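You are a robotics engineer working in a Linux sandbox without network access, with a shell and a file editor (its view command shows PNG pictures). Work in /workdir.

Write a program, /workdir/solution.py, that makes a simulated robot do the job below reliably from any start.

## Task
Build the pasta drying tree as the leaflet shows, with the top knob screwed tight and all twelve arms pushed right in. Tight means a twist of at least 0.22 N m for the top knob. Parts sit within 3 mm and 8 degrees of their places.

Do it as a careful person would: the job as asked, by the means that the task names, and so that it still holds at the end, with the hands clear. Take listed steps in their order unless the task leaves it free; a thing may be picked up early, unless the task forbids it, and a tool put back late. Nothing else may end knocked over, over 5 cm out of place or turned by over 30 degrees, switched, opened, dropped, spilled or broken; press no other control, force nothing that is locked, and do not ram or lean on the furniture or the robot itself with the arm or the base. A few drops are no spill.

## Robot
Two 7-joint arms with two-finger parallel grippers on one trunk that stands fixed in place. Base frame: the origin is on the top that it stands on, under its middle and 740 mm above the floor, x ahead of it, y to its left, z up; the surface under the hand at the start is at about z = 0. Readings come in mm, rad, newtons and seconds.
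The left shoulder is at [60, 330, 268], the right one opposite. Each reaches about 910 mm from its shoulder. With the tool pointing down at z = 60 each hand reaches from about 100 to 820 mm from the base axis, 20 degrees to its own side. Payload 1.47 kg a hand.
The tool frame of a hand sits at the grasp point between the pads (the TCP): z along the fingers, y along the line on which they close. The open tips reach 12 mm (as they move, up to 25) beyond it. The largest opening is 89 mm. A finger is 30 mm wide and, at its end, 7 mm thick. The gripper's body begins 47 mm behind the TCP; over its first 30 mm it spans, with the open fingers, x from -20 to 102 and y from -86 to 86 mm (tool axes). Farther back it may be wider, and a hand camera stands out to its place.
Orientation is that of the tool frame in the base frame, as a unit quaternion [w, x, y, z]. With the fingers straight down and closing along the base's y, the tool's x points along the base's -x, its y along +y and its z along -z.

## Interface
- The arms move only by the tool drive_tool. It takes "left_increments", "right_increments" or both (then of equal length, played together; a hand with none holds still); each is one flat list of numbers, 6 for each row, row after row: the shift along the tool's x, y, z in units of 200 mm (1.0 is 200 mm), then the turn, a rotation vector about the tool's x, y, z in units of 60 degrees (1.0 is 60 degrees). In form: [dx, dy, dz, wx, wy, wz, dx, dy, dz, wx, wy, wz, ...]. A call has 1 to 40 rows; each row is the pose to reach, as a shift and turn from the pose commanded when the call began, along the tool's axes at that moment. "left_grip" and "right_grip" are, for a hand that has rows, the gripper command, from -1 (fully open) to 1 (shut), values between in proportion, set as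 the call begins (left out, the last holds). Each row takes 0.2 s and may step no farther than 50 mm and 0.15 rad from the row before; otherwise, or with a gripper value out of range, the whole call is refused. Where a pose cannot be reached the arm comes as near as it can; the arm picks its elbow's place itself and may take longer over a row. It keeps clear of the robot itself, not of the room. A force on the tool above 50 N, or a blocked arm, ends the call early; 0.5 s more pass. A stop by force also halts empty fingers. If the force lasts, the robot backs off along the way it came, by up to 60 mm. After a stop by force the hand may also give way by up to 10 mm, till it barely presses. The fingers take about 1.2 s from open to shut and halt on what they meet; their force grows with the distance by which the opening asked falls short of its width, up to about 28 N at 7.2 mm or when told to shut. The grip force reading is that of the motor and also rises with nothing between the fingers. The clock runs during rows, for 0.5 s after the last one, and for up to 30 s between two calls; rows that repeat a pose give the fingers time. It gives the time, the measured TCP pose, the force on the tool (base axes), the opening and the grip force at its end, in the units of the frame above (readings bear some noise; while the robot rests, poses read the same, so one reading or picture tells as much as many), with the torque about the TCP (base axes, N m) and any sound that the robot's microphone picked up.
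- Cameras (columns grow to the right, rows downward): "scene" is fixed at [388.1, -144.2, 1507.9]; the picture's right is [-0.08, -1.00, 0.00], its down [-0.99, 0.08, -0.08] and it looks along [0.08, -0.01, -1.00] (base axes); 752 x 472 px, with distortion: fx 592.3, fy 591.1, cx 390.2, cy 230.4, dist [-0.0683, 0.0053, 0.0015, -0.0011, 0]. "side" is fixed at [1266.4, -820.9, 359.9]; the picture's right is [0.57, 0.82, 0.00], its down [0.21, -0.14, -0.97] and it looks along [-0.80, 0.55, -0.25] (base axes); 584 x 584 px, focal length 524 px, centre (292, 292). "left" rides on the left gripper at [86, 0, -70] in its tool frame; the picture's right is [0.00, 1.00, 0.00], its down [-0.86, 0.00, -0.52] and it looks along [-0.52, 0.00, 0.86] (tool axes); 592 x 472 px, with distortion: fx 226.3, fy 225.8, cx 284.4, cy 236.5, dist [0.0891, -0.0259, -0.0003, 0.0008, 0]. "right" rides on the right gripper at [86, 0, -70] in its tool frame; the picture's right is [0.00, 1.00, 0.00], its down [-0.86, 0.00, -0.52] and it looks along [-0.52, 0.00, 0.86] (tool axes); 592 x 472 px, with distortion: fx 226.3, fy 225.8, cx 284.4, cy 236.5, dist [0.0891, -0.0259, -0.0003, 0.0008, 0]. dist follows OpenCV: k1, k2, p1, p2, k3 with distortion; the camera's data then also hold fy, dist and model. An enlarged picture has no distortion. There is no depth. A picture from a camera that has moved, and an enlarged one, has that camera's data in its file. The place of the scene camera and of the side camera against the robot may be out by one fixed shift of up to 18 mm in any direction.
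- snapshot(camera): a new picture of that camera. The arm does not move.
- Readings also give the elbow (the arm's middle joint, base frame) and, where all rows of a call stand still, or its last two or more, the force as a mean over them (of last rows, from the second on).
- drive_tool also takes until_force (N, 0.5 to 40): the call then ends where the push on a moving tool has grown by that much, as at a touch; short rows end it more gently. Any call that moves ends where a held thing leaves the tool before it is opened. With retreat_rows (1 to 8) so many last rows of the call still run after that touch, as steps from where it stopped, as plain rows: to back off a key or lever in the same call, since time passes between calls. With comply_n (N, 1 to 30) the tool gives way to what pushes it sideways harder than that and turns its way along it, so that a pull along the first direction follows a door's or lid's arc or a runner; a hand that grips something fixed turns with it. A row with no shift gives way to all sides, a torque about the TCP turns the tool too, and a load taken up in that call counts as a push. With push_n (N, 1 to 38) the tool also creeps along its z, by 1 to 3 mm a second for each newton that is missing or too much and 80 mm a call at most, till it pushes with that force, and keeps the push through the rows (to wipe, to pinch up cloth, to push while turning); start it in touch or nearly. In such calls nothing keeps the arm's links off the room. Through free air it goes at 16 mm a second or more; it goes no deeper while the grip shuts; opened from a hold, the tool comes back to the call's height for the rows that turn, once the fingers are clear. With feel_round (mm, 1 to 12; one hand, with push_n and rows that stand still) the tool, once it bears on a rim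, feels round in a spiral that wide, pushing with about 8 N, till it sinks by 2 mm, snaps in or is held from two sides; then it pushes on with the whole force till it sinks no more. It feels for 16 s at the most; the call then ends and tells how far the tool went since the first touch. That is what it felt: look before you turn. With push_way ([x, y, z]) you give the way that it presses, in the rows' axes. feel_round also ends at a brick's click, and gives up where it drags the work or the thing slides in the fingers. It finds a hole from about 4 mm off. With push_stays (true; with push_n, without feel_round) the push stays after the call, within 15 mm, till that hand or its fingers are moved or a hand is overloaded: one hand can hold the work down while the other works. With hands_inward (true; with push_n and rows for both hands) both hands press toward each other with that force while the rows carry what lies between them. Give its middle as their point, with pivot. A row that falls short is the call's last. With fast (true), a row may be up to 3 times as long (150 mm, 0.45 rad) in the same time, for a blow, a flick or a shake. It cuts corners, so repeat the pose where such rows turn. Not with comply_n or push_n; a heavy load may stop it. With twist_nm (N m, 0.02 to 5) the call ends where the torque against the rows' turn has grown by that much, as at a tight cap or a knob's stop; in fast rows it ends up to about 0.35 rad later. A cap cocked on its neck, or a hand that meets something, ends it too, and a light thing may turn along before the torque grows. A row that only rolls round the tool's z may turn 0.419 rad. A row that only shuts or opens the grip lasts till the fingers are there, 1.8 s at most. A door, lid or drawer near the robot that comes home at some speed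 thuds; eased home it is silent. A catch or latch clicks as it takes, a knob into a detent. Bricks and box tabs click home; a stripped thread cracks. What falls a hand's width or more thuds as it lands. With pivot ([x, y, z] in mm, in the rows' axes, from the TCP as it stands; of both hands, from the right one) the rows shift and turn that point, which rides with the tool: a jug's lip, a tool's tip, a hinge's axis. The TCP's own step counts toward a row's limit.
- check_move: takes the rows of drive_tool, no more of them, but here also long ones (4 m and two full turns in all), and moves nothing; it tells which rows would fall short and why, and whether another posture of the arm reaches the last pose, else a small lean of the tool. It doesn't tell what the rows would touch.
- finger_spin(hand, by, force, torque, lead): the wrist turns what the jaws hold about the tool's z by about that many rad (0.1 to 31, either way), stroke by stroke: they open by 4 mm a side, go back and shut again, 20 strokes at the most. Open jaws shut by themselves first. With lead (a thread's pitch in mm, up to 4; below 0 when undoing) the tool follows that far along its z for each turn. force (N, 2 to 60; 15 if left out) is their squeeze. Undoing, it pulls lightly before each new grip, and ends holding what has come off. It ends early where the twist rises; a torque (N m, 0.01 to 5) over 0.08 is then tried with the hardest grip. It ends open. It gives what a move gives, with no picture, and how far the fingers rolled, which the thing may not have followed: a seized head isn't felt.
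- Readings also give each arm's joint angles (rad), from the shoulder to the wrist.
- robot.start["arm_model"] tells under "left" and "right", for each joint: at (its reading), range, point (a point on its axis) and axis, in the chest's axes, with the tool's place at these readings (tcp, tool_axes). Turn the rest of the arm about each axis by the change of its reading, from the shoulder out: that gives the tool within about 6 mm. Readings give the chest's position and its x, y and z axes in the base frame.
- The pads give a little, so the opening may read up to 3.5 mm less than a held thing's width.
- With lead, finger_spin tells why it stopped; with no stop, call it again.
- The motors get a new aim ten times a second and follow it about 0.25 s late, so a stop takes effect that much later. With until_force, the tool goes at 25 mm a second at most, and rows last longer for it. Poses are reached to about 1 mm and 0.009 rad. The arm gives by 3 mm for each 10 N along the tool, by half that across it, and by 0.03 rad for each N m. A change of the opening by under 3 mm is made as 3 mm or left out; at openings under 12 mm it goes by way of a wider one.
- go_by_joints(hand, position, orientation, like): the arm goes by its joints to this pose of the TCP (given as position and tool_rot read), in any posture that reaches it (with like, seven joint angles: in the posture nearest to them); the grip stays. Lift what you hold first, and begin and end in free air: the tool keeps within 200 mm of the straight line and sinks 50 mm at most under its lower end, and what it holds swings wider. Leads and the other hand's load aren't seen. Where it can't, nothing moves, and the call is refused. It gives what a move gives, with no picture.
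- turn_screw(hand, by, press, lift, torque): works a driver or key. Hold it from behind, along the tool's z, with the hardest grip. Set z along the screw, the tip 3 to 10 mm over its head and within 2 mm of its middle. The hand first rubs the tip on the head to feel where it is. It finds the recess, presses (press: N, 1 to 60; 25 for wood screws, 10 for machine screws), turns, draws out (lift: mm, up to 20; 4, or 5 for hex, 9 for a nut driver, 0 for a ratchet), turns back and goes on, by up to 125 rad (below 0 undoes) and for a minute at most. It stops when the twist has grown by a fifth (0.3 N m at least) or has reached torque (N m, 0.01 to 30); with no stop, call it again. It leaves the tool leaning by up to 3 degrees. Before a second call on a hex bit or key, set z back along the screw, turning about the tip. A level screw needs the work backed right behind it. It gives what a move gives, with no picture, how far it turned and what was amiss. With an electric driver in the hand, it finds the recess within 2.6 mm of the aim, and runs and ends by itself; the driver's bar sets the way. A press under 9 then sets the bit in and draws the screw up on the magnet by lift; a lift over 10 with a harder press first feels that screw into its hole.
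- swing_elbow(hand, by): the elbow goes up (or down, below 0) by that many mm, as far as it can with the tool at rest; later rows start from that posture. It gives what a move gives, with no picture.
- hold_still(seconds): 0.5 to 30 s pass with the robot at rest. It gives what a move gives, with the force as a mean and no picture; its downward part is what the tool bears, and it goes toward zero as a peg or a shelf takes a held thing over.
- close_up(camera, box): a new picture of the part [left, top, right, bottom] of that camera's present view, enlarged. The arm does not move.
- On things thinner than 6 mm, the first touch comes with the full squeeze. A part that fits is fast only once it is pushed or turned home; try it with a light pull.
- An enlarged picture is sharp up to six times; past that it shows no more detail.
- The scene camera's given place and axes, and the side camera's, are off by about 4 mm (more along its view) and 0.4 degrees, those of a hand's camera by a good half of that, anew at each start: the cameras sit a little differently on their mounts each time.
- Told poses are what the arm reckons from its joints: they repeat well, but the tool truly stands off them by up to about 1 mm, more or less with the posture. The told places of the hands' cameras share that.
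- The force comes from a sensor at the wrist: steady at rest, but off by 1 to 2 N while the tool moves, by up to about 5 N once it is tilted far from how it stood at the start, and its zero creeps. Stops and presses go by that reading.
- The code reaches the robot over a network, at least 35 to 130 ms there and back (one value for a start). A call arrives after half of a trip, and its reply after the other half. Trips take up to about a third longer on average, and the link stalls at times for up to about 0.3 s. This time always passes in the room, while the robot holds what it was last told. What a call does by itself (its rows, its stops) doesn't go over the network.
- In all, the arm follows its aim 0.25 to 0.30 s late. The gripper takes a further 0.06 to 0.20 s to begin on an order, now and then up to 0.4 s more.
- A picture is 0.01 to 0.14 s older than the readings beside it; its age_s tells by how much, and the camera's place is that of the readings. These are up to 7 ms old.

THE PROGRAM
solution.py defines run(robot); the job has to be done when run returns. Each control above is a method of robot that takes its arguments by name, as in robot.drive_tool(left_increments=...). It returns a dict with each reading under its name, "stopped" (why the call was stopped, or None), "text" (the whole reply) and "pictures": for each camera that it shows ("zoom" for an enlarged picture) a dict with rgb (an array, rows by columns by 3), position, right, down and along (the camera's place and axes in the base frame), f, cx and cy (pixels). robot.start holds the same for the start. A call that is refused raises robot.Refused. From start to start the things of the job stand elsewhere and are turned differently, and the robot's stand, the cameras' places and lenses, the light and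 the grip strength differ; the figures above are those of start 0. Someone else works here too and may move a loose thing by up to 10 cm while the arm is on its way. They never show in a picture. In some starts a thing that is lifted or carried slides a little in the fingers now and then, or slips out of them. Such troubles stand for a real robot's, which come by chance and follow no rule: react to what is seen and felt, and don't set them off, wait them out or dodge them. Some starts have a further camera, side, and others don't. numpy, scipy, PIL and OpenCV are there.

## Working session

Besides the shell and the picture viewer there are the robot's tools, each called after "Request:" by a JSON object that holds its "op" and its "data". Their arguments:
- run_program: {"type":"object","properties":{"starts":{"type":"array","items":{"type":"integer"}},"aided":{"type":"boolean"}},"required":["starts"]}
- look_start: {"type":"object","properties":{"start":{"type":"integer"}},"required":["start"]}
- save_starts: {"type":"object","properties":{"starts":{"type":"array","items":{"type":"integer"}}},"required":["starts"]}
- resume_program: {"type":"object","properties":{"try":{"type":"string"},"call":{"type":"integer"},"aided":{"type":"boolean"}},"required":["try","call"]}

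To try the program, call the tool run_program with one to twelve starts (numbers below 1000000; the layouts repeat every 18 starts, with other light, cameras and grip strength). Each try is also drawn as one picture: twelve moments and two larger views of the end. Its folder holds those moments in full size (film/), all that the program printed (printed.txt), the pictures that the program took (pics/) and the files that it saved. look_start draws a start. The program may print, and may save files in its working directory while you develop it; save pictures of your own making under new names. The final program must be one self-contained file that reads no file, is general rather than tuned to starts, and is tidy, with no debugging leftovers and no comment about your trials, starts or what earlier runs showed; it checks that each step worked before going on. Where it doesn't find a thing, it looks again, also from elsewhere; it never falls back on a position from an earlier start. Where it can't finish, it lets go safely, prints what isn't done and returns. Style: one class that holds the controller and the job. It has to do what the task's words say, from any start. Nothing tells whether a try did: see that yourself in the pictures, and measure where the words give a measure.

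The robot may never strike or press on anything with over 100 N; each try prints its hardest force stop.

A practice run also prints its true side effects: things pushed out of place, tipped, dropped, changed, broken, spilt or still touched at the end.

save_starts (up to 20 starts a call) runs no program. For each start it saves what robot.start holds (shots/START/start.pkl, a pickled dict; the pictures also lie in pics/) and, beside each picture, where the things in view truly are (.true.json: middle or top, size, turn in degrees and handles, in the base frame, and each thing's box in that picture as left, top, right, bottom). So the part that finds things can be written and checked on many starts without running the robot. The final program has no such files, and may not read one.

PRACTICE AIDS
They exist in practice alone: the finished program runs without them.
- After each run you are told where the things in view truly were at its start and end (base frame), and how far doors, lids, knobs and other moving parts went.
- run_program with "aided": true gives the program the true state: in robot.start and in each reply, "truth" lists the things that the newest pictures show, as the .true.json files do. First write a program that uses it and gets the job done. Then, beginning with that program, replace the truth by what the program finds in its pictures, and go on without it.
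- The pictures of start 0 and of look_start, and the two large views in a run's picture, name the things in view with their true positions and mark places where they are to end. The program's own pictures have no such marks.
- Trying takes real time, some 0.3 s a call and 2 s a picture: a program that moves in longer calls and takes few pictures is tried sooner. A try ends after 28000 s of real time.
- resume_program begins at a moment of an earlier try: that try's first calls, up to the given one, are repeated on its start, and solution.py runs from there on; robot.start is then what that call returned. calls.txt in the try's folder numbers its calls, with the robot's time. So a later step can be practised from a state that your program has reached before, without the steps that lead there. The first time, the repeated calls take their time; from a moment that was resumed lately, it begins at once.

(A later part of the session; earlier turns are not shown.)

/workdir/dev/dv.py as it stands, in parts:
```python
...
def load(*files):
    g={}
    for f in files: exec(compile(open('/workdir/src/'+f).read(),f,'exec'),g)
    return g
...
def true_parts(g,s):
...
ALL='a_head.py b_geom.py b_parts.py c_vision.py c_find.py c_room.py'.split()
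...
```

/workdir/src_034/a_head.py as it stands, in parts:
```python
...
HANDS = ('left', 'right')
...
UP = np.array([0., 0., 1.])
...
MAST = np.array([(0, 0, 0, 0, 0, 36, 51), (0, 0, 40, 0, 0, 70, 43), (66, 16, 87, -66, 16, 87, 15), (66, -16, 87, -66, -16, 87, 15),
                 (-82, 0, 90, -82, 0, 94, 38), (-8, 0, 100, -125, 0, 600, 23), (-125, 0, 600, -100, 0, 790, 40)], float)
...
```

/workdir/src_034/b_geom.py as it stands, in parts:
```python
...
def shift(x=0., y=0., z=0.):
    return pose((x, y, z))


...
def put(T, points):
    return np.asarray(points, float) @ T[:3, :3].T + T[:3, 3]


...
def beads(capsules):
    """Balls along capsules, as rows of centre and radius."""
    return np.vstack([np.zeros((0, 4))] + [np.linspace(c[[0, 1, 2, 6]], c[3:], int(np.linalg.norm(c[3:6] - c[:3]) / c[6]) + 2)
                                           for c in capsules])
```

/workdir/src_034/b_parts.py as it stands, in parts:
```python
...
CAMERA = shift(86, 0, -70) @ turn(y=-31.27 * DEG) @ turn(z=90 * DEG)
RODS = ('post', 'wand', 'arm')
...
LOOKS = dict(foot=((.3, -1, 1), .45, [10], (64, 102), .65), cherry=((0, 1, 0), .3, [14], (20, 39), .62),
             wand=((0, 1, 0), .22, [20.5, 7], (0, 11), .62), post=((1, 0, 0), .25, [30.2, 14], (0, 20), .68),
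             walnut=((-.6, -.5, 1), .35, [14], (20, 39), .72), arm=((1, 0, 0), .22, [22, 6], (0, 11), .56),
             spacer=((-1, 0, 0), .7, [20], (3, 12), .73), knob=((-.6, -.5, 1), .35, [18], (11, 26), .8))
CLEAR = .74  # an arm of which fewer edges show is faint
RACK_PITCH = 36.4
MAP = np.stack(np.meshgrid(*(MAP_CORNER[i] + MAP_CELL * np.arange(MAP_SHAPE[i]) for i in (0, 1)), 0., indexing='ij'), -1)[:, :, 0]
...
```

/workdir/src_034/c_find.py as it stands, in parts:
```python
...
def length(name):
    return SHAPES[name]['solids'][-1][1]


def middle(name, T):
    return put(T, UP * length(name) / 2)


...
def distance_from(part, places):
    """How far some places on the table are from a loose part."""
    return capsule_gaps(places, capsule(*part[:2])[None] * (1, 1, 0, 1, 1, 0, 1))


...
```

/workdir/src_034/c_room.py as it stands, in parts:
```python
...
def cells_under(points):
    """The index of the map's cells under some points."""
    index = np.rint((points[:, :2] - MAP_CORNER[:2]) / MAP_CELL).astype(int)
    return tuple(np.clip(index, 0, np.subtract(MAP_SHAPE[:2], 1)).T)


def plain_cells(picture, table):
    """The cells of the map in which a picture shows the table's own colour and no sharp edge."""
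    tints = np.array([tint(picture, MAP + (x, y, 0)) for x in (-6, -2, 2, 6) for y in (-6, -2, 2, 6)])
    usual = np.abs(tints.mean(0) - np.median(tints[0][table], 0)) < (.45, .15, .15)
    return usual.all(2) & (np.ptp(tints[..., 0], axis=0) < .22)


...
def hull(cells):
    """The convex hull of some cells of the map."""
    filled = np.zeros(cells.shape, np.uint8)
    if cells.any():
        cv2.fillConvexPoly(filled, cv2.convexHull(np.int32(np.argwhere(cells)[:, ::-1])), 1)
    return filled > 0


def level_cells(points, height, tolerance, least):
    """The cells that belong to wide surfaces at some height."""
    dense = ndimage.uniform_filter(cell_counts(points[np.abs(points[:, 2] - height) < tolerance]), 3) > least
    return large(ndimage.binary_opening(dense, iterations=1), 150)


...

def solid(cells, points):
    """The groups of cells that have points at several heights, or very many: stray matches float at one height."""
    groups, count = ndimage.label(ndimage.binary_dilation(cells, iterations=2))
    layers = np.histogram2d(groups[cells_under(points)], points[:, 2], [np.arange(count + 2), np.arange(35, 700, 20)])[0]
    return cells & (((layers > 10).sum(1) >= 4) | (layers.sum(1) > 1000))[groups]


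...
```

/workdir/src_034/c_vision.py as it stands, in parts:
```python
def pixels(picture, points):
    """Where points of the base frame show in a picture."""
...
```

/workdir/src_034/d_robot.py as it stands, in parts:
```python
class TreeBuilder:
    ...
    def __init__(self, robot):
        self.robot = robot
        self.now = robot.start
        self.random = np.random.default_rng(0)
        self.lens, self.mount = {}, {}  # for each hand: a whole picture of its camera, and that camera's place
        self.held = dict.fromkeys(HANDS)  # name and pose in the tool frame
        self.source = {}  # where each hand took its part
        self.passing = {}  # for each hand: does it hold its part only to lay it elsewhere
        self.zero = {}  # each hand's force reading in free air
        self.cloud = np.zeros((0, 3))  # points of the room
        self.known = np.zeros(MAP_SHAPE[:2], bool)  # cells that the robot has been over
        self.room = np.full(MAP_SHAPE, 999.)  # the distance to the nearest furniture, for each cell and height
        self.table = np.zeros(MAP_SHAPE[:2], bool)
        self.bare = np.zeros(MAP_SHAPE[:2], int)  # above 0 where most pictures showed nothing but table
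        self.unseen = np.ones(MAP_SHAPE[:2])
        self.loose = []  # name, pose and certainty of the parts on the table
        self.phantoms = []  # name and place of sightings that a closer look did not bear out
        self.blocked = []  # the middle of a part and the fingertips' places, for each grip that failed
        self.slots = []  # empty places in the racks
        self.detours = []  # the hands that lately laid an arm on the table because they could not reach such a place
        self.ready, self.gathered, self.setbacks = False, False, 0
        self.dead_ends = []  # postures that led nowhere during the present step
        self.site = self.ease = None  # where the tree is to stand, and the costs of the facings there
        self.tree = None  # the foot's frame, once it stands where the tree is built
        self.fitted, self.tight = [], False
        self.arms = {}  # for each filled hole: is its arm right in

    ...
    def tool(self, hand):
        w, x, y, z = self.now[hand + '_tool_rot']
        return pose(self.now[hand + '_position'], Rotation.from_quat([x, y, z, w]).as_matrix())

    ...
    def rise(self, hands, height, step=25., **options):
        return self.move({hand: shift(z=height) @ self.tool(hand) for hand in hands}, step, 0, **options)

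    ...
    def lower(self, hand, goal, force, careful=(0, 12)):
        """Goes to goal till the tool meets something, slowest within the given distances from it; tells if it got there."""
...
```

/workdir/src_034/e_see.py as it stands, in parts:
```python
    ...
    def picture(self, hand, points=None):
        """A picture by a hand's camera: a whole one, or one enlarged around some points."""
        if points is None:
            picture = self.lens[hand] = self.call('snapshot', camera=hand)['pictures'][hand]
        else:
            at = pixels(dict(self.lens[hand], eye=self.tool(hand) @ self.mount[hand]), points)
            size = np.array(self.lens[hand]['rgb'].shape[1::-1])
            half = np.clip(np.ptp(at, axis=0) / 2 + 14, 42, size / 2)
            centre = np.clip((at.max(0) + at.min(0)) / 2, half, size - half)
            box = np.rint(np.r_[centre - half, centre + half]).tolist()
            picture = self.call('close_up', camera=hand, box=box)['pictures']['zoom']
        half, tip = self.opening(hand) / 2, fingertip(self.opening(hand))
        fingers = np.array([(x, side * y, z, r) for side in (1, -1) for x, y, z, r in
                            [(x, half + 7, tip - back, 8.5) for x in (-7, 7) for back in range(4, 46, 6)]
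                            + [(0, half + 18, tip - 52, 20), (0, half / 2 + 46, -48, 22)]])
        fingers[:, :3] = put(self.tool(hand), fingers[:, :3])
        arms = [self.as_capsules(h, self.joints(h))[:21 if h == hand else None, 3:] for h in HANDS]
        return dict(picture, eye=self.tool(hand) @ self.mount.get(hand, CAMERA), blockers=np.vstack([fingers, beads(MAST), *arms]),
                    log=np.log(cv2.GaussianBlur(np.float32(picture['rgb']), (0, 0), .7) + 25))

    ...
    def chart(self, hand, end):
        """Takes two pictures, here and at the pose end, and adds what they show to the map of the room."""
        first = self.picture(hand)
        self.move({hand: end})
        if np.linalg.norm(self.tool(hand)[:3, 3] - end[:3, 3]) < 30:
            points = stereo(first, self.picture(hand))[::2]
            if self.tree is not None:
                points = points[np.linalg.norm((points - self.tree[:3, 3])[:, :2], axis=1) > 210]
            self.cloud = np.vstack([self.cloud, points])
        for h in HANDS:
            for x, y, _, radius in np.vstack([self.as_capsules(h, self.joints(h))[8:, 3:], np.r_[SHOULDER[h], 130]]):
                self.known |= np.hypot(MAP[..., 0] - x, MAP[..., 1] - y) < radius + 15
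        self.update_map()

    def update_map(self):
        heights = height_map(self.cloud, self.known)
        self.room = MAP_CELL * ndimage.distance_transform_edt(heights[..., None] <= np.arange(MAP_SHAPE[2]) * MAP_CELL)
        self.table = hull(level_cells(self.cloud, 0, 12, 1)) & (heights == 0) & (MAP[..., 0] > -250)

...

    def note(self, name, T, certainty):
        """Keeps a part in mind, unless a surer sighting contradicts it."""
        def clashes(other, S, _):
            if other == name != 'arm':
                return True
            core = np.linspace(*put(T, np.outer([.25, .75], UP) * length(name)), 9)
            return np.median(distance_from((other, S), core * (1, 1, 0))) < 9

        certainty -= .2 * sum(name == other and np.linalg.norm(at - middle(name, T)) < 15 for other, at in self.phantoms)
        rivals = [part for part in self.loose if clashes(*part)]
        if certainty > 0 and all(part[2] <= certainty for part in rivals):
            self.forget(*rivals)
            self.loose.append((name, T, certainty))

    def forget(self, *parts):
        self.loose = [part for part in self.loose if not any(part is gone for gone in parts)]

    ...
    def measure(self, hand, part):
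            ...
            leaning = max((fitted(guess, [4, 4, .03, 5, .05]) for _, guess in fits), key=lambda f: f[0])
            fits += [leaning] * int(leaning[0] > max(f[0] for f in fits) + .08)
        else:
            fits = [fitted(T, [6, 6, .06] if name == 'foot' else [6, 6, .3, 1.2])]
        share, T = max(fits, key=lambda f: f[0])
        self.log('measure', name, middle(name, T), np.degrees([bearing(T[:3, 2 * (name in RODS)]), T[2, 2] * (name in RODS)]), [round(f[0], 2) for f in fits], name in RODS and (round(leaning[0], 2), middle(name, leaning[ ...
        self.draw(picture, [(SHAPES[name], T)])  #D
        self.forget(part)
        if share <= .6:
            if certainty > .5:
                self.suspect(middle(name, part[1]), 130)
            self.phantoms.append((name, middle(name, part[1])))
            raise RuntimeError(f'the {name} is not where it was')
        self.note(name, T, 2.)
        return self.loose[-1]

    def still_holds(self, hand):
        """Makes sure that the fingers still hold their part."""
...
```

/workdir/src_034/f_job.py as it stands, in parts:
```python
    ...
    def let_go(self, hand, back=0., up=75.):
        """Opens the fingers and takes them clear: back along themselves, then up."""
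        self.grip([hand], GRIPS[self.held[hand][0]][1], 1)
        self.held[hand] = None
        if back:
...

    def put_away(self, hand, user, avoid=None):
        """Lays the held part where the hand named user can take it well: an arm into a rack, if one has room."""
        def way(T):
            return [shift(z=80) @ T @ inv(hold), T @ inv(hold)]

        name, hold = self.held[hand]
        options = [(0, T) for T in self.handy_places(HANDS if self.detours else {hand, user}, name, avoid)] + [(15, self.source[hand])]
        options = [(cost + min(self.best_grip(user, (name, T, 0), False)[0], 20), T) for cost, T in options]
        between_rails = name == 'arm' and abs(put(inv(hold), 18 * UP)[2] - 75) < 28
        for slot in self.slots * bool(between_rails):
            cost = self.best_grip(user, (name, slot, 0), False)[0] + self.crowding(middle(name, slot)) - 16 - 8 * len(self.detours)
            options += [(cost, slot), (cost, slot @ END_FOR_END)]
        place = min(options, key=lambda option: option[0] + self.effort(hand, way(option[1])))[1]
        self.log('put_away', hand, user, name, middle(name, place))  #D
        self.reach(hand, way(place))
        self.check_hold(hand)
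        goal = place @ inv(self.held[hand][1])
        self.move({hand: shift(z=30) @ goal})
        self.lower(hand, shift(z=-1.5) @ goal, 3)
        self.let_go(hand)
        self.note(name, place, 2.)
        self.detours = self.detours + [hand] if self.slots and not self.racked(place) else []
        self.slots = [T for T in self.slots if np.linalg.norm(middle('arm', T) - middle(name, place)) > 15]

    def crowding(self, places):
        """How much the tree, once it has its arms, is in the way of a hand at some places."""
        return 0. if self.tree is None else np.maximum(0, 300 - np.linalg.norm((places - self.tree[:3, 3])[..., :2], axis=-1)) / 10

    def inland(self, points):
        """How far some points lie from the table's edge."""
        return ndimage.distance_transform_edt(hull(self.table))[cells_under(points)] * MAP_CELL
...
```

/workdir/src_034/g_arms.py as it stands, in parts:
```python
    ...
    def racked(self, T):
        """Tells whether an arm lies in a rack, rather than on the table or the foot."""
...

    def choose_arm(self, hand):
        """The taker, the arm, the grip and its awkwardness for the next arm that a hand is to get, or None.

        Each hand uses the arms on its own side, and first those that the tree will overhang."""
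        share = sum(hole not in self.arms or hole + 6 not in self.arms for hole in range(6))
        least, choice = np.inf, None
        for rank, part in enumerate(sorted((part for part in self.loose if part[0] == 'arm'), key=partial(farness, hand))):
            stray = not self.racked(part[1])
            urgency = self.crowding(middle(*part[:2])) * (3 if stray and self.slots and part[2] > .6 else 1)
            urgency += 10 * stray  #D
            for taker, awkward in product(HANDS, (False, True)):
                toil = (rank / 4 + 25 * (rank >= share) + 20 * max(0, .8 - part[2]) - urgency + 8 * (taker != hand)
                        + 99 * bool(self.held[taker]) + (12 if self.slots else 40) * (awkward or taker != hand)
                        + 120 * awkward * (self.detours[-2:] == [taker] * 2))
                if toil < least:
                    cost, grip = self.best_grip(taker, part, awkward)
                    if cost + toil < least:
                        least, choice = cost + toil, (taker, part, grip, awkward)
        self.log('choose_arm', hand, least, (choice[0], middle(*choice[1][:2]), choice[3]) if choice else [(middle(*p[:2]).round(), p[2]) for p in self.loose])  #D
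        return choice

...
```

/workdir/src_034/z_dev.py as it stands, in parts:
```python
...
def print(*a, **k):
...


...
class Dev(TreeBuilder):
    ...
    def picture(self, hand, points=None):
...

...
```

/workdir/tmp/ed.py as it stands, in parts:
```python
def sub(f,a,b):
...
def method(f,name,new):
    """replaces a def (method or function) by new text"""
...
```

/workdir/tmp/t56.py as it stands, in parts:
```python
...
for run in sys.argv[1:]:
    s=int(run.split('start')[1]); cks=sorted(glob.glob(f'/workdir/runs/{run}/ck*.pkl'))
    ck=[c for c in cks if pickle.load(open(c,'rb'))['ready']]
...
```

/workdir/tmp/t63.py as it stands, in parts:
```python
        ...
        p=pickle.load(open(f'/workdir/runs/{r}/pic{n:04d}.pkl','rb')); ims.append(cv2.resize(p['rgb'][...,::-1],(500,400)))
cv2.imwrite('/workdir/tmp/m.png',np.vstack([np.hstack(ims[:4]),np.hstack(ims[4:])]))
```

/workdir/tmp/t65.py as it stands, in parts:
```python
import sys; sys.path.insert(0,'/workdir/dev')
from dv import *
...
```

```bash
cd /workdir; cat runs/034_start128/printed.txt | head -30; grep -n "take \|choose_arm\|SLID\|tap \|entered\|put_away\|Could\|steer\|pressed" runs/034_start128/log.txt | cut -c1-200 | head -150
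```

```text
Could not stand the foot: no good place for the tree is known
Could not stand the foot: the left hand did not get hold of the arm
Could not stand the foot: the left hand did not get hold of the arm
Could not stand the foot: the left hand did not get hold of the arm
Could not fit the spacer: the right arm met something
The tree is built.
20:Could not stand the foot: no good place for the tree is known
27:57 91 take left arm [ -0.1    0.21 -24.23] 24.1
28:Could not stand the foot: the left hand did not get hold of the arm
35:69 110 take left arm [ 2.17  0.2  -5.59] 24.1
36:Could not stand the foot: the left hand did not get hold of the arm
43:81 126 take left arm [  0.84   0.45 -24.33] 24.1
44:Could not stand the foot: the left hand did not get hold of the arm
51:94 148 take left arm [ 2.48 -0.25 -4.84] 12.0
52:96 150 put_away left left arm [240. 360.   6.]
61:120 193 take left foot [ 0.51  0.23 -2.91] 34.8
68:139 232 take right arm [-0.27  0.29 -5.49] 12.0
69:141 234 put_away right right arm [ 180. -710.    6.]
76:160 268 take right post [-0.21  0.21  0.22] 27.9
87:189 312 take left wand [-0.26  0.01 -0.09] 10.0
98:217 353 take right cherry [0.38 0.22 0.01] 58.0
99:229 370   hold right cherry 0.95 0.96 [ 0.13 -0.   -0.27 -0.12 -0.06  0.05] tip [ 0.09  0.07 -0.27] SLID
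108:257 430 take right spacer [-0.1  -0.58 -0.8 ] 31.6
109:259 432 put_away right left spacer [300. 300.  10.]
111:Could not fit the spacer: the right arm met something
113:261 443 put_away right right spacer [ 170. -790.   10.]
114:281 478   hold right spacer 0.95 0.93 [-0.15 -0.04 -0.31 -0.09  0.65  0.  ] tip [ 0.16  0.   -0.15] SLID
120:294 503 take right spacer [ 0.2  -0.41  0.25] 30.8
121:300 512   hold right spacer 0.99 1.0 [ 0.31  0.06 -0.28 -0.06  0.41 -0.  ] tip [ 0.51  0.09 -0.28] SLID
129:315 540 take right walnut [-0.56  0.2   0.07] 57.2
130:329 559   hold right walnut 0.97 0.97 [ 0.13  0.03 -0.1  -0.01  0.03  0.11] tip [ 0.15  0.03 -0.1 ] SLID
138:346 591 take right knob [ 0.05 -0.35  0.29] 35.2
139:357 610   hold right knob 0.97 0.95 [-0.27 -0.   -0.76  0.05  0.   -0.  ] tip [-0.27 -0.03 -0.76] SLID
168:432 775 choose_arm left -8.54 ('left', array([244.42, 145.38,  22.  ]), False)
171:441 790 take left arm [ 1.03  0.59 -2.29] 12.0
172:443 793 choose_arm right -8.74 ('right', array([ 180., -710.,    6.]), False)
175:453 809 take right arm [ 1.65  0.18 -3.68] 11.6
187:481 848 tap 0 0 ['left', 'right'] 58.0 52.4
200:490 857 entered [] 46.32 36.97 [-6.23 -6.68]
231:523 892 pressed [19.16 10.83] 29.98 [36.38 37.31]
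235:525 894 pressed [18.57 10.53] 29.1 [47.06 47.69]
261:555 925 pressed [13.03  9.89] 22.92 [37.  38.5]
274:578 959 choose_arm left -6.85 ('left', array([280.8 , 138.95,  22.  ]), False)
277:587 974 take left arm [ 1.22  0.23 -1.72] 12.0
278:589 977 choose_arm right -5.97 ('right', array([  82.55, -492.36,    7.79]), False)
281:601 996 take right arm [-0.17  0.28 -1.62] 11.6
294:631 1038 tap 0 0 ['left', 'right'] 58.0 51.53
305:638 1045 entered [] 46.9 46.47 [-3.69 -3.35]
338:673 1082 pressed [11.68 11.33] 23.01 [37.64 36.43]
351:696 1116 choose_arm left -6.8 ('left', array([240., 360.,   6.]), False)
354:707 1134 take left arm [ 3.33 -0.16 -2.94] 12.0
355:709 1137 choose_arm right 2.46 ('right', array([ 269.98, -565.91,   22.  ]), False)
357:719 1153 take right arm [-0.09  0.57 -1.44] 12.0
369:741 1183 tap 0 0 ['left', 'right'] 58.0 51.75
399:767 1211 entered ['left', 'right'] 36.76 35.83 [-0.01 -0.63]
405:773 1217 tap 0 0 ['left', 'right'] 58.0 49.67
434:798 1244 entered ['left', 'right'] 41.55 40.32 [0.28 0.01]
440:804 1251 tap 0 2.3 ['left', 'right'] 58.0 56.08
450:813 1260 tap 0 -2.3 ['left', 'right'] 58.0 55.35
460:822 1270 tap 2 1.2 ['left', 'right'] 58.0 55.43
469:830 1279 tap -2 1.2 ['left', 'right'] 58.0 50.26
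495:852 1303 entered ['left'] 49.67 47.96 [-0.14 -2.91]
502:859 1311 tap 0 4.6 ['left'] 48.76 48.13
512:868 1320 tap 2 -1.2 ['left'] 48.76 48.09
522:877 1331 tap -2 -1.2 ['left'] 48.76 42.49
551:902 1357 entered ['left'] 32.43 30.78 [ 0.01 -2.84]
559:910 1366 tap -2 -1.2 ['left'] 47.58 38.79
570:918 1374 entered [] 30.84 30.25 (-3, -3)
597:947 1405 pressed [ 9.6  13.71] 23.31 [38.36 36.7 ]
610:970 1441 choose_arm left -7.38 ('left', array([208.62, 149.47,  22.  ]), False)
612:980 1458 take left arm [ 0.32 -0.57 -1.09] 12.0
613:982 1460 choose_arm right 2.95 ('right', array([ 200.34, -544.2 ,   22.  ]), False)
615:992 1480 take right arm [ 0.49 -0.14 -1.22] 12.0
627:1018 1514 tap 0 0 ['left', 'right'] 58.0 52.91
640:1027 1524 entered [] 45.73 38.22 [-2.99 -2.78]
672:1061 1560 pressed [10.67 11.57] 22.24 [38.07 36.44]
685:1082 1591 choose_arm left -4.55 ('left', array([172.19, 152.35,  22.  ]), False)
688:1092 1608 take left arm [ 1.76 -0.33 -1.75] 12.0
689:1094 1611 choose_arm right 2.81 ('right', array([ 234.35, -556.07,   22.  ]), False)
692:1105 1629 take right arm [ 0.97  0.25 -1.98] 11.6
704:1134 1666 tap 0 0 ['left', 'right'] 58.0 52.68
717:1143 1675 entered [] 45.71 37.02 [-6.41 -5.43]
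749:1177 1710 pressed [11.82 11.92] 23.74 [37.4  36.24]
762:1199 1744 choose_arm left -4.38 ('left', array([316.64, 134.42,  22.  ]), False)
764:1207 1758 take left arm [ 0.69 -0.63 -0.99] 11.6
765:1209 1761 choose_arm right 3.67 ('right', array([ 165.99, -533.22,   22.  ]), False)
768:1225 1788 take right arm [ 1.08  0.2  -2.26] 12.0
781:1259 1839 tap 0 0 ['left', 'right'] 58.0 48.36
793:1267 1847 entered [] 45.89 42.71 [-3.09 -2.5 ]
826:1302 1884 pressed [11.69 10.92] 22.61 [38.03 37.46]
```

```bash
cd /workdir; sed -n 20,70p runs/034_start128/log.txt | cut -c1-200; sed -n 18,38p runs/034_start129/log.txt | cut -c1-200; cat dev/dv.py; cat tmp/cks.sh
```

```text
Could not stand the foot: no good place for the tree is known
46 69 == stand the foot cpu 23 real 98 mem 333
46 69 site [160. -30.   0.] 17.29 9.53 92.2
46 69 site [200. -20.   0.] 46.44 35.52 80.62
46 69   takes arm True {'left': -4.893898892818189, 'right': 4.893898892818189} [('left', -1.4), ('right', 6.4)]
54 87 measure arm [107.77  94.96   6.  ] [99.72  0.  ] [0.12, 0.92] (0.96, 4.6, -0.2) True
56 90   ! drive_tool stopped in row 6 (left hand): the force on the tool changed by as much as was asked
57 91 take left arm [ -0.1    0.21 -24.23] 24.1
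Could not stand the foot: the left hand did not get hold of the arm
59 93 == stand the foot cpu 24 real 120 mem 333
59 93 site [160. -30.   0.] 17.0 9.53 92.2
59 93 site [200. -20.   0.] 46.6 35.53 80.62
59 93   takes arm True {'left': -4.877216764044721, 'right': 4.877216764044721} [('left', 5.2), ('right', 12.2)]
66 104 measure arm [107.86  93.94   4.26] [99.71 -0.24] [0.49, 0.82, 0.93] (0.93, 4.3, -0.2) True
68 109   ! drive_tool stopped in row 12 (left hand): the force on the tool changed by as much as was asked
69 110 take left arm [ 2.17  0.2  -5.59] 24.1
Could not stand the foot: the left hand did not get hold of the arm
71 112 == stand the foot cpu 26 real 140 mem 333
71 112 site [160. -30.   0.] 16.89 9.54 92.2
71 112 site [200. -20.   0.] 46.53 35.53 80.62
71 112   takes arm True {'left': -4.8130446368472235, 'right': 4.8130446368472235} [('left', 18.1), ('right', 26.4)]
78 122 measure arm [107.8  94.9   6. ] [99.71  0.  ] [0.15, 0.92] (0.95, 4.7, -0.2) True
80 126   ! drive_tool stopped in row 6 (left hand): the force on the tool changed by as much as was asked
81 126 take left arm [  0.84   0.45 -24.33] 24.1
Could not stand the foot: the left hand did not get hold of the arm
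83 129 == stand the foot cpu 28 real 158 mem 333
83 129 site [160. -30.   0.] 17.02 9.53 92.2
83 129 site [200. -20.   0.] 46.6 35.53 80.62
83 129   takes arm True {'left': -4.8737228695071, 'right': 4.8737228695071} [('left', 25.2), ('right', 32.2)]
90 140 measure arm [108.09  94.15   4.69] [99.74  0.04] [0.62, 0.86, 1.0] (1.0, 4.7, 0.0) True
92 145   ! drive_tool stopped in row 13 (left hand): the force on the tool changed by as much as was asked
94 148 take left arm [ 2.48 -0.25 -4.84] 12.0
96 150 put_away left left arm [240. 360.   6.]
99 154   hold left arm 0.75 0.75 [ 0.22 -0.12  0.34  0.02  0.9  -0.  ] tip [ 0.77 -0.13  0.12] 
103 162 glance [160. -30.   0.] right 0.93
110 171   found [('foot', 0.96), ('cherry', 0.68), ('wand', 0.86), ('post', 0.85), ('arm', 1.87), ('arm', 1.84), ('arm', 1.88), ('arm', 1.8), ('arm', 1.77), ('arm', 0.24), ('arm', 0.77)]
110 171 == stand the foot cpu 35 real 207 mem 338
110 171 site [170. -20.   0.] 14.61 7.8 90.0
110 171 site [150. -50.   0.] 30.81 24.38 84.85
110 171   takes foot True {'left': 1.128988194099452, 'right': 0.8929783001374256} [('left', 4.8), ('right', 6.1)]
117 186 measure foot [  10.94 -163.73   22.  ] [62.4  0. ] [0.88] False True
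120 193 take left foot [ 0.51  0.23 -2.91] 34.8
130 217 measure foot [169.32 -17.62  22.  ] [63.46  0.  ] [0.9] False True
130 217 == bring far parts nearer cpu 37 real 262 mem 338
130 217   takes arm True None [('left', inf), ('right', 1.7)]
130 217   takes arm True None [('left', inf), ('right', 1.7)]
135 225 measure arm [ 311.21 -675.53    3.24] [83.06  1.19] [0.55, 0.81, 0.92] (0.92, 3.2, 1.2) True
137 229   ! drive_tool stopped in row 12 (right hand): the force on the tool changed by as much as was asked
139 232 take right arm [-0.27  0.29 -5.49] 12.0
141 234 put_away right right arm [ 180. -710.    6.]
144 238   hold right arm 0.62 0.72 [ 1.26 -0.61 -5.02 -0.67 -3.47  0.  ] tip [-0.29 -0.31 -0.52] 
41 52 site [ 410. -260.    0.] 5.53 3.6 122.07
41 52 == bring far parts nearer cpu 20 real 83 mem 352
41 52   takes arm True None [('left', inf), ('right', 5.2)]
41 52   takes arm True None [('left', inf), ('right', 5.2)]
47 66 measure arm [ 832.34 -287.29    9.68] [144.93   2.59] [0.62, 0.83, 0.97] (0.97, 9.7, 2.6) True
49 70   ! drive_tool stopped in row 9 (right hand): the force on the tool changed by as much as was asked
50 71 take right arm [  5.74  -0.46 -13.85] 24.0
Could not bring far parts nearer: the right hand did not get hold of the arm
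52 73 == bring far parts nearer cpu 21 real 102 mem 352
52 73   takes arm True None [('left', inf), ('right', 8.5)]
52 73   takes arm True None [('left', inf), ('right', 8.5)]
55 76 measure arm [ 830.9  -285.85    6.  ] [144.81   0.  ] [0.62, 0.88] (0.94, 9.5, -0.8) True
57 80   ! drive_tool stopped in row 11 (right hand): the force on the tool changed by as much as was asked
58 81 take right arm [ 4.21 -0.1  -8.25] 24.0
Could not bring far parts nearer: the right hand did not get hold of the arm
60 84 == bring far parts nearer cpu 22 real 113 mem 352
60 84   takes arm True None [('left', inf), ('right', 13.1)]
60 84   takes arm True None [('left', inf), ('right', 13.1)]
64 88 measure arm [ 833.19 -287.52    6.  ] [144.79   0.  ] [0.77, 0.93] (0.93, 7.5, 1.6) True
67 94 take right arm [ 2.26 -1.02 -2.42] 12.0
69 97 put_away right right arm [200. 170.   6.]
"""offline helpers"""
import sys,pickle,glob,json,time
import numpy as np, cv2
np.set_printoptions(precision=2,suppress=True,linewidth=220)
def load(*files):
    g={}
    for f in files: exec(compile(open('/workdir/src/'+f).read(),f,'exec'),g)
    return g
def truth(s):
    T={}
    for f in glob.glob(f'/workdir/shots/{s%18}/pics/*.true.json'):
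        for t in json.load(open(f))['things']: T[(t['name'],tuple(t['centre']))]=t
    return list(T.values())
def pictures(g,s,kind=None):
    """survey pictures of run 013 with calibrated mounts"""
    from types import SimpleNamespace as NS
    G=NS(**g); D=pickle.load(open(f'/workdir/runs/013_start{s}/survey.pkl','rb')); out=[]; M={}
    fb=np.array([(x,sd*51,z,9) for x in(-6,6) for sd in(1,-1) for z in range(-22,14,6)]+[(0,sd*y,z,r) for sd in(1,-1) for y,z,r in((58,-32,20),(70,-48,22))],float)
    for d in D:
        p=d['p']; p['log']=np.log(cv2.GaussianBlur(p['rgb'].astype(np.float32),(0,0),.7)+25); h=d['h']
        if h not in M:
            q=dict(p,eye=G.CAMERA,blockers=np.zeros((0,4))); x,_=G.fit(lambda x:[(G.FINGERS,G.shift(*x),q)],[2,2,2]); M[h]=G.shift(*-x)@G.CAMERA
        u,_,v=np.linalg.svd(np.c_[p['right'],p['down'],p['along']]); p['told']=G.pose(p['position'],u@v)
        p['eye']=d['T']@M[h]; B=[np.c_[G.put(d['T'],fb[:,:3]),fb[:,3]]]
        for k in G.HANDS:
            t=G.ARM_BALLS*[1,1,G.MIRROR[k][0],1,1]
            t=t[t[:,0]<7] if k==h else np.vstack([t,[(7,0,50,-15,30),(7,0,-50,-15,30)]])
            P,R=G.link_frames(k,d['q'][k]); l=t[:,0].astype(int); B.append(np.c_[P[0,l]+np.einsum('kij,kj->ki',R[0,l],t[:,1:4]),t[:,4]])
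        B+=[np.linspace(m[[0,1,2,6]],m[3:],n) for m,n in zip(G.MAST,(2,4,14,5))]
        p['blockers']=np.vstack(B); p['kind']=d['kind']; p['h']=h
        if kind in(None,d['kind']): out.append(p)
    return out
def true_parts(g,s):
    from types import SimpleNamespace as NS
    G=NS(**g); out=[]
    for t in truth(s):
        n=t['name']; c=np.array(t['centre']); a=t['yaw']*G.DEG
        if 'arm' in n: u=G.heading(a); out.append(('arm',G.level(c-75*u,u)))
        elif 'post' in n or 'wand' in n: u=G.heading(a+np.pi/2); out.append((n.split()[1],G.level(c-t['size'][2]/2*u,u)))
        else: out.append(('foot' if 'foot' in n else 'spacer' if 'spacer' in n else n.split()[0],G.shift(c[0],c[1],0)@G.turn(z=a-(30*G.DEG if 'foot' in n else 0))))
    return out
STARTS=[18,19,20,21,22,23,24,25,26,27,28,35]
ALL='a_head.py b_geom.py b_parts.py c_vision.py c_find.py c_room.py'.split()
def builder(ck):
    """an offline builder from a checkpoint"""
    from types import SimpleNamespace as NS
    g={}; src=''.join(open(f'/workdir/src/{n}.py').read() for n in 'a_head b_geom b_parts c_vision c_find c_room d_robot e_see f_job g_arms h_main'.split())
    exec(compile(src,'all','exec'),g)
    D=pickle.load(open(ck,'rb')); b=g['TreeBuilder'](NS(start=D['now'])); b.__dict__.update(D)
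    b.cloud=np.float64(b.cloud)
    for k in ('known','bare','unseen'):
        a=getattr(b,k); a=a*2 if k=='bare' and a.dtype==bool else a; setattr(b,k,np.pad(a,[(0,n-m) for n,m in zip(g['MAP_SHAPE'],a.shape)]))
    if len(b.cloud): b.update_map()
    b.log=lambda *a: print(*a); b.draw=lambda *a: None
    return b,NS(**g)
def dumps(pattern):
    for f in sorted(glob.glob('/workdir/runs/'+pattern)):
        p=pickle.load(open(f,'rb')); p['file']=f; p['log']=np.log(cv2.GaussianBlur(p['rgb'].astype(np.float32),(0,0),.7)+25)
        import os
        e=sorted(glob.glob(f.replace('/pic','/ent')[:-4]+'*'),key=os.path.getmtime); p['ents']=[pickle.load(open(x,'rb')) for x in e]; p['ent']=p['ents'][-1] if e else None
        yield p
#!/bin/bash
# first checkpoint after the search in each run given
for r in "$@"; do n=$(grep -m1 "== stand the foot" $r/log.txt | cut -d' ' -f1); [ -n "$n" ] && printf "%s/ck%04d.pkl\n" $r $n; done
```

```bash
cd /workdir; cat > tmp/e100.py <<'EOF'
import sys; sys.path.insert(0,'/workdir/tmp')
from ed import *
# 1 colour cast
sub('d_robot',"""        self.held = dict.fromkeys(HANDS)""","""        self.warmths = {hand: [WOOD] for hand in HANDS}  # how much redder than blue each camera shows the table
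        self.held = dict.fromkeys(HANDS)""")
sub('b_parts',"""CLEAR = .74""","""WOOD = .58  # the table's redness less its blueness, in neutral light
CLEAR = .74""")
sub('e_see',"""        return dict(picture, eye=self.tool(hand) @ self.mount.get(hand, CAMERA), blockers=np.vstack([fingers, beads(MAST), *arms]),
                    log=np.log(cv2.GaussianBlur(np.float32(picture['rgb']), (0, 0), .7) + 25))""",
"""        blue_cast = np.float32([0, 0, max(0, WOOD - np.median(self.warmths[hand]))])
        return dict(picture, eye=self.tool(hand) @ self.mount.get(hand, CAMERA), blockers=np.vstack([fingers, beads(MAST), *arms]),
                    log=np.log(cv2.GaussianBlur(np.float32(picture['rgb']), (0, 0), .7) + 25) - blue_cast)""")
sub('e_see',"""            self.cloud = np.vstack([self.cloud, points])
""","""            self.cloud = np.vstack([self.cloud, points])
            columns, rows = np.int32(pixels(first, points[np.abs(points[:, 2]) < 12][::30])).T
            self.warmths[hand].extend(np.log(first['rgb'][rows, columns] + 25.) @ (1, 0, -1))
            self.log('warmth', hand, np.median(self.warmths[hand]), len(rows))  #D
""")
# 2 false arms
method('e_see','note','''
    def note(self, name, T, certainty):
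        """Keeps a part in mind, unless a surer sighting contradicts it. The post, which may pass for an arm, yields to none."""
        def clashes(other, S, _):
            if other == name != 'arm':
                return True
            core = np.linspace(*put(T, np.outer([.25, .75], UP) * length(name)), 9)
            return np.median(distance_from((other, S), core * (1, 1, 0))) < 9

        certainty -= .2 * sum(name == other and np.linalg.norm(at - middle(name, T)) < 15 for other, at in self.phantoms)
        rivals = [part for part in self.loose if clashes(*part)]
        if certainty > 0 and all(part[2] <= certainty or (name, part[0]) == ('post', 'arm') for part in rivals):
            self.forget(*(part for part in rivals if part[2] <= certainty and (name, part[0]) != ('arm', 'post')))
            self.loose.append((name, T, certainty))
''')
sub('e_see',"""        if share <= .6:
""","""        if share <= (.68 if name == 'arm' else .6):
""")
sub('e_see',"""            raise RuntimeError(f'the {name} is not where it was')
""","""            raise RuntimeError(f'the {name} is not where it was')
        if name in RODS:
            back = picture['eye'][:3, 3] - middle(name, T)
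            T = shift(*back / back[2] * max(0, LOOKS[name][2][-1] - middle(name, T)[2])) @ T
""")
# 3 second table
sub('c_room','''def solid(cells, points):''','''def own_table(points):
    """The cells of the table that the robot stands on; another table may stand beyond a gap."""
    cells = level_cells(points, 0, 12, 1)
    groups = ndimage.label(ndimage.binary_dilation(cells, iterations=7))[0]
    near = cells & (np.linalg.norm(MAP - (250, 0, 0), axis=2) < 450)
    return hull(cells & (groups == np.bincount(groups[near], minlength=1).argmax()))


def solid(cells, points):''')
sub('e_see',"hull(level_cells(self.cloud, 0, 12, 1)) & (heights == 0)","own_table(self.cloud) & (heights == 0)")
sub('c_room',"""    return usual.all(2) & (np.ptp""","""    return usual.all(2) & (tints.mean(0) @ (0, 1, -1) > .3) & (np.ptp""")
sub('f_job',"""        self.lower(hand, shift(z=-1.5) @ goal, 3)
        self.let_go(hand)
        self.note(name, place, 2.)
        self.detours = self.detours + [hand] if self.slots and not self.racked(place) else []
        self.slots = [T for T in self.slots if np.linalg.norm(middle('arm', T) - middle(name, place)) > 15]
""","""        self.detours = self.detours + [hand] if self.slots and not self.racked(place) else []
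        self.slots = [T for T in self.slots if np.linalg.norm(middle('arm', T) - middle(name, place)) > 15]
        if all(self.lower(hand, shift(z=-depth) @ goal, 3) for depth in (1.5, 10)):
            self.bare[distance_from((name, place), MAP) < 60] = -2
            self.rise([hand], 90)
            raise RuntimeError(f'the {name} met nothing to lie on')
        self.let_go(hand)
        self.note(name, place, 2.)
""")
# 4 low grip only as a fallback
sub('g_arms',"""            urgency += 10 * stray  #D
""","")
sub('g_arms',"""                        + 120 * awkward * (self.detours[-2:] == [taker] * 2))""","""                        + (120 * (self.detours[-2:] == [taker] * 2) if awkward else 22 * stray))""")
EOF
python3 tmp/e100.py; sed -n 1,200p src/z_dev.py; cat build.py; ls runs | tail -30
```

```text
import pickle, time, os, sys, builtins, zipfile, resource


def keep(name, data):
    with zipfile.ZipFile('dump.zip', 'a') as z:
        z.writestr(name, data if isinstance(data, bytes) else pickle.dumps(data))


LOG = open('log.txt', 'w')


def print(*a, **k):
    builtins.print(*a, **dict(k, file=LOG, flush=True))
    if 'file' not in k:
        builtins.print(*a)


np.set_printoptions(legacy='1.25')
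np.set_printoptions(precision=2, suppress=True, linewidth=250)


class Dev(TreeBuilder):
    n = 0

    def call(self, name, **a):
        r = TreeBuilder.call(self, name, **a)
        self.n += 1
        self.truth = r.get('truth')
        extra = [l for l in r['text'].split('\n') if l and not l.startswith(('left_', 'right_', 'chest', 't:', 'left joints', 'right joints', 'head pan', 'stops so far'))]
        if name not in ('snapshot', 'close_up') and (r['stopped'] or extra):
            self.log('  !', name, ' | '.join(e.split('; the commanded')[0] for e in extra)[:200])
        return r

    def log(self, *a):
        print(self.n, round(self.now['t']), *[round(float(v), 2) if isinstance(v, (float, np.floating)) else v for v in a], flush=True, file=LOG)

    def picture(self, hand, points=None):
        p = TreeBuilder.picture(self, hand, points)
        p['n'] = self.n
        if points is not None:
            keep(f'pic{self.n:04d}.pkl', dict({k: v for k, v in p.items() if k != 'log'}, truth=self.truth, hand=hand, tool=self.tool(hand), held=self.held[hand],
                             tree=self.tree, fitted=list(self.fitted), arms=dict(self.arms), by=sys._getframe(1).f_code.co_name))
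        return p

    def draw(self, picture, entries):
        im = picture['rgb'][..., ::-1].copy()
        for shape, T in entries:
            pts = outline(shape, put(inv(T), picture['eye'][:3, 3]))[0]
            for u in pixels(picture, put(T, pts)):
                cv2.circle(im, (int(round(u[0] * 8)), int(round(u[1] * 8))), 6, (0, 255, 0), -1, cv2.LINE_AA, 3)
        self.drawn = getattr(self, 'drawn', 0) + 1
        keep(f'ent{self.n:04d}_{self.drawn % 10}.pkl', entries)
        keep(f'fit{self.n:04d}_{self.drawn % 10}.jpg', cv2.imencode('.jpg', im)[1].tobytes())

    def checkpoint(self, words):
        self.log('==', words, f'cpu {time.process_time():.0f} real {time.time() - self.t0:.0f} mem {resource.getrusage(0).ru_maxrss // 1024}')
        D = {k: v for k, v in self.__dict__.items() if k not in ('robot', 'now', 't0')}
        D['room'] = None
        D['cloud'] = np.int16(np.clip(D['cloud'], -3000, 3000).round())
        D['lens'] = {h: dict(p) for h, p in D['lens'].items()}
        D['now'] = {k: v for k, v in self.now.items() if k != 'pictures'}
        if self.n != getattr(self, 'kept', None):
            self.kept = self.n
            keep(f'ck{self.n:04d}.pkl', D)
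        if STOP and STOP in words:
            raise StopIteration


def run(robot):
    b = Dev(robot)
    b.t0 = time.time()
    if RESUME:
        D = pickle.load(open(RESUME, 'rb'))
        D.pop('now')
        b.__dict__.update(D)
        b.cloud = np.float64(b.cloud)
        if len(b.cloud):
            b.update_map()
    try:
        script(b) if 'script' in globals() else b.build()
    except StopIteration:
        pass
    b.log('end', f'cpu {time.process_time():.0f} real {time.time() - b.t0:.0f}')
"""python3 build.py [final] [stop=words] [resume=ckfile]"""
import sys,re
a=dict((s.split('=',1)+[''])[:2] for s in sys.argv[1:])
src=''.join(open(f'/workdir/src/{n}.py').read() for n in 'a_head b_geom b_parts c_vision c_find c_room d_robot e_see f_job g_arms h_main'.split())
if 'final' in a: src=''.join(l for l in src.splitlines(True) if not l.rstrip().endswith('#D'))
else: src+=f"\nSTOP={a.get('stop')!r}\nRESUME={a.get('resume')!r}\n"+open('/workdir/src/z_dev.py').read()
if 'script' in a: src+='\n'+open(a['script']).read()
compile(src,'solution.py','exec'); open('/workdir/solution.py','w').write(src); print(len(src.splitlines()),'lines')
028_start75
028_start76
028_start78
028_start80
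028_start82
028_start83
028_start85
028_start86
028_start87
029_start82
030_start82
031_start82
032_start102
032_start104
032_start106
032_start107
032_start91
032_start92
032_start93
032_start95
032_start97
032_start99
033_start109
033_start110
033_start111
033_start113
034_start127
034_start128
034_start129
034_start131
```

```bash
cd /workdir; cat > tmp/t67.py <<'EOF'
import sys; sys.path.insert(0,'/workdir/dev')
from dv import *
g=load(*ALL); from types import SimpleNamespace as NS
G=NS(**g); ims=[]
import re
for r in sys.argv[1:]:
    cks=sorted(glob.glob(r+'/ck*.pkl'))
    if len(cks)<2: continue
    D=pickle.load(open(cks[1],'rb')); c=np.float64(D['cloud']); s=int(r.split('start')[1])
    old=G.hull(G.level_cells(c,0,12,1)); new=G.own_table(c)
    P=true_parts(g,s); cov=[new[G.cells_under(G.middle(n,T)[None])][0] for n,T in P]
    print(r,s%18,old.sum(),new.sum(),sum(cov),len(cov))
    im=np.dstack([old*80,new*120,G.level_cells(c,0,12,1)*200]).astype(np.uint8)[::-1,::-1].copy(); cv2.putText(im,str(s),(3,15),0,.5,(255,255,255)); ims.append(im)
while len(ims)%7: ims.append(ims[0]*0)
cv2.imwrite('/workdir/tmp/tables.png',np.vstack([np.hstack(ims[i:i+7]) for i in range(0,len(ims),7)]))
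EOF
export OMP_NUM_THREADS=1 OPENBLAS_NUM_THREADS=1; python3 tmp/t67.py runs/028_* runs/032_* runs/033_* runs/034_*
```

```text
runs/028_start72 0 15570 10873 16 16
runs/028_start75 3 14075 11199 16 16
runs/028_start76 4 10184 10184 16 16
runs/028_start78 6 10841 10841 16 16
runs/028_start80 8 15887 11326 16 16
runs/028_start82 10 10684 10684 16 16
runs/028_start83 11 16038 11842 16 16
runs/028_start85 13 15783 11830 16 16
runs/028_start86 14 10529 10529 16 16
runs/028_start87 15 11294 11294 16 16
runs/032_start102 12 15704 11437 16 16
runs/032_start104 14 11265 11265 16 16
runs/032_start106 16 10575 10575 16 16
runs/032_start107 17 8972 8972 16 16
runs/032_start91 1 15594 15594 16 16
runs/032_start92 2 9724 9724 16 16
runs/032_start93 3 15139 10685 16 16
runs/032_start95 5 10943 10943 16 16
runs/032_start97 7 15178 11741 16 16
runs/032_start99 9 14281 14281 16 16
runs/033_start109 1 15407 15407 16 16
runs/033_start110 2 8760 8760 16 16
runs/033_start111 3 9418 9418 16 16
runs/033_start113 5 10463 10463 16 16
runs/034_start127 1 15870 15870 16 16
runs/034_start128 2 8945 8945 16 16
runs/034_start129 3 11232 11232 16 16
runs/034_start131 5 15805 11958 16 16
```

View /workdir/tmp/tables.png

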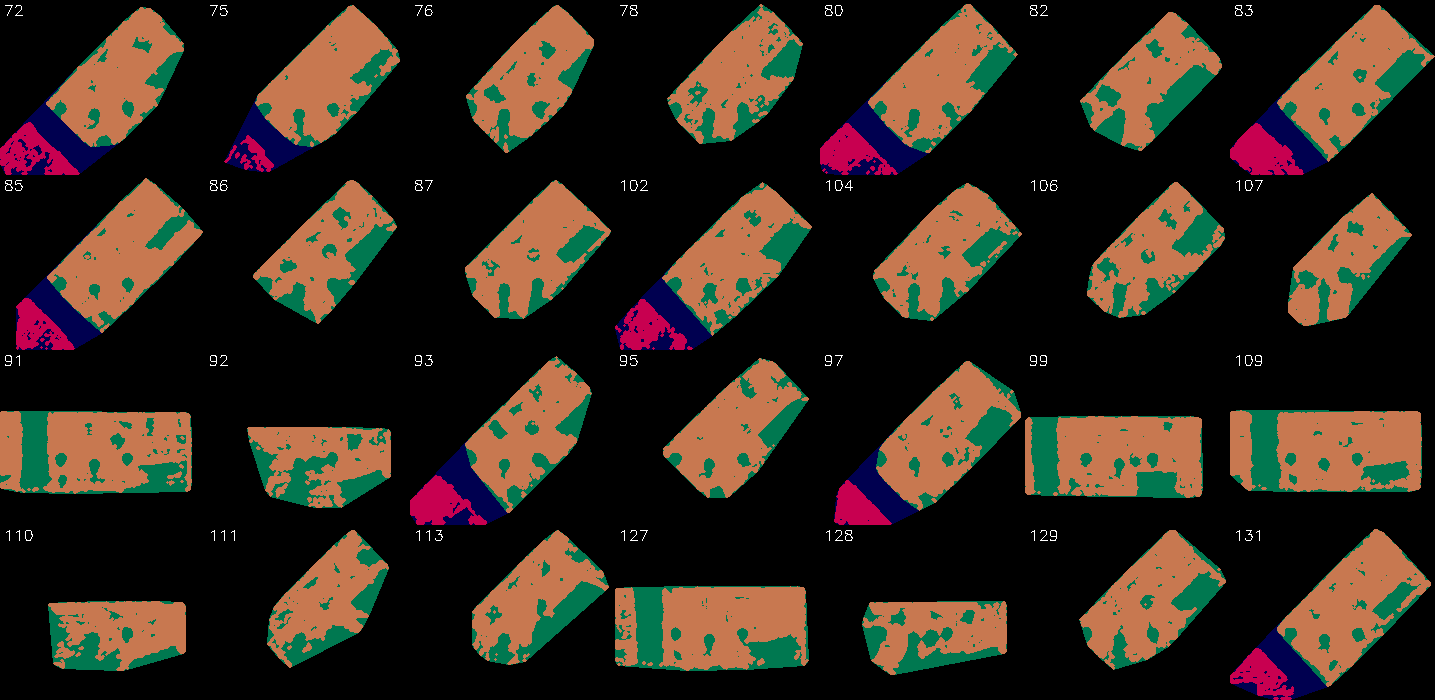

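```bash
cd /workdir; cat > tmp/t68.py <<'EOF'
import sys; sys.path.insert(0,'/workdir/dev')
from dv import *
g=load(*ALL); from types import SimpleNamespace as NS
G=NS(**g); ims=[]
for r in sys.argv[1:]:
    cks=sorted(glob.glob(r+'/ck*.pkl'))
    D=pickle.load(open(cks[1],'rb')); c=np.float64(D['cloud']); s=int(r.split('start')[1])
    L=G.level_cells(c,0,12,1); groups,n=G.ndimage.label(G.ndimage.binary_dilation(L,iterations=7)); print(n, np.bincount(groups[L]))
    im=np.dstack([G.level_cells(c,G.FLOOR,60,1)*200,(groups>0)*100,L*255]).astype(np.uint8)[::-1,::-1].copy(); ims.append(cv2.resize(im,None,fx=3,fy=3,interpolation=0))
cv2.imwrite('/workdir/tmp/tables.png',np.vstack([np.hstack(ims[i:i+2]) for i in range(0,len(ims),2)]))
EOF
python3 tmp/t68.py runs/032_start91 runs/032_start99 runs/033_start109 runs/034_start127
```

```text
1 [    0 10818]
1 [    0 10172]
1 [    0 11368]
1 [    0 11076]
```

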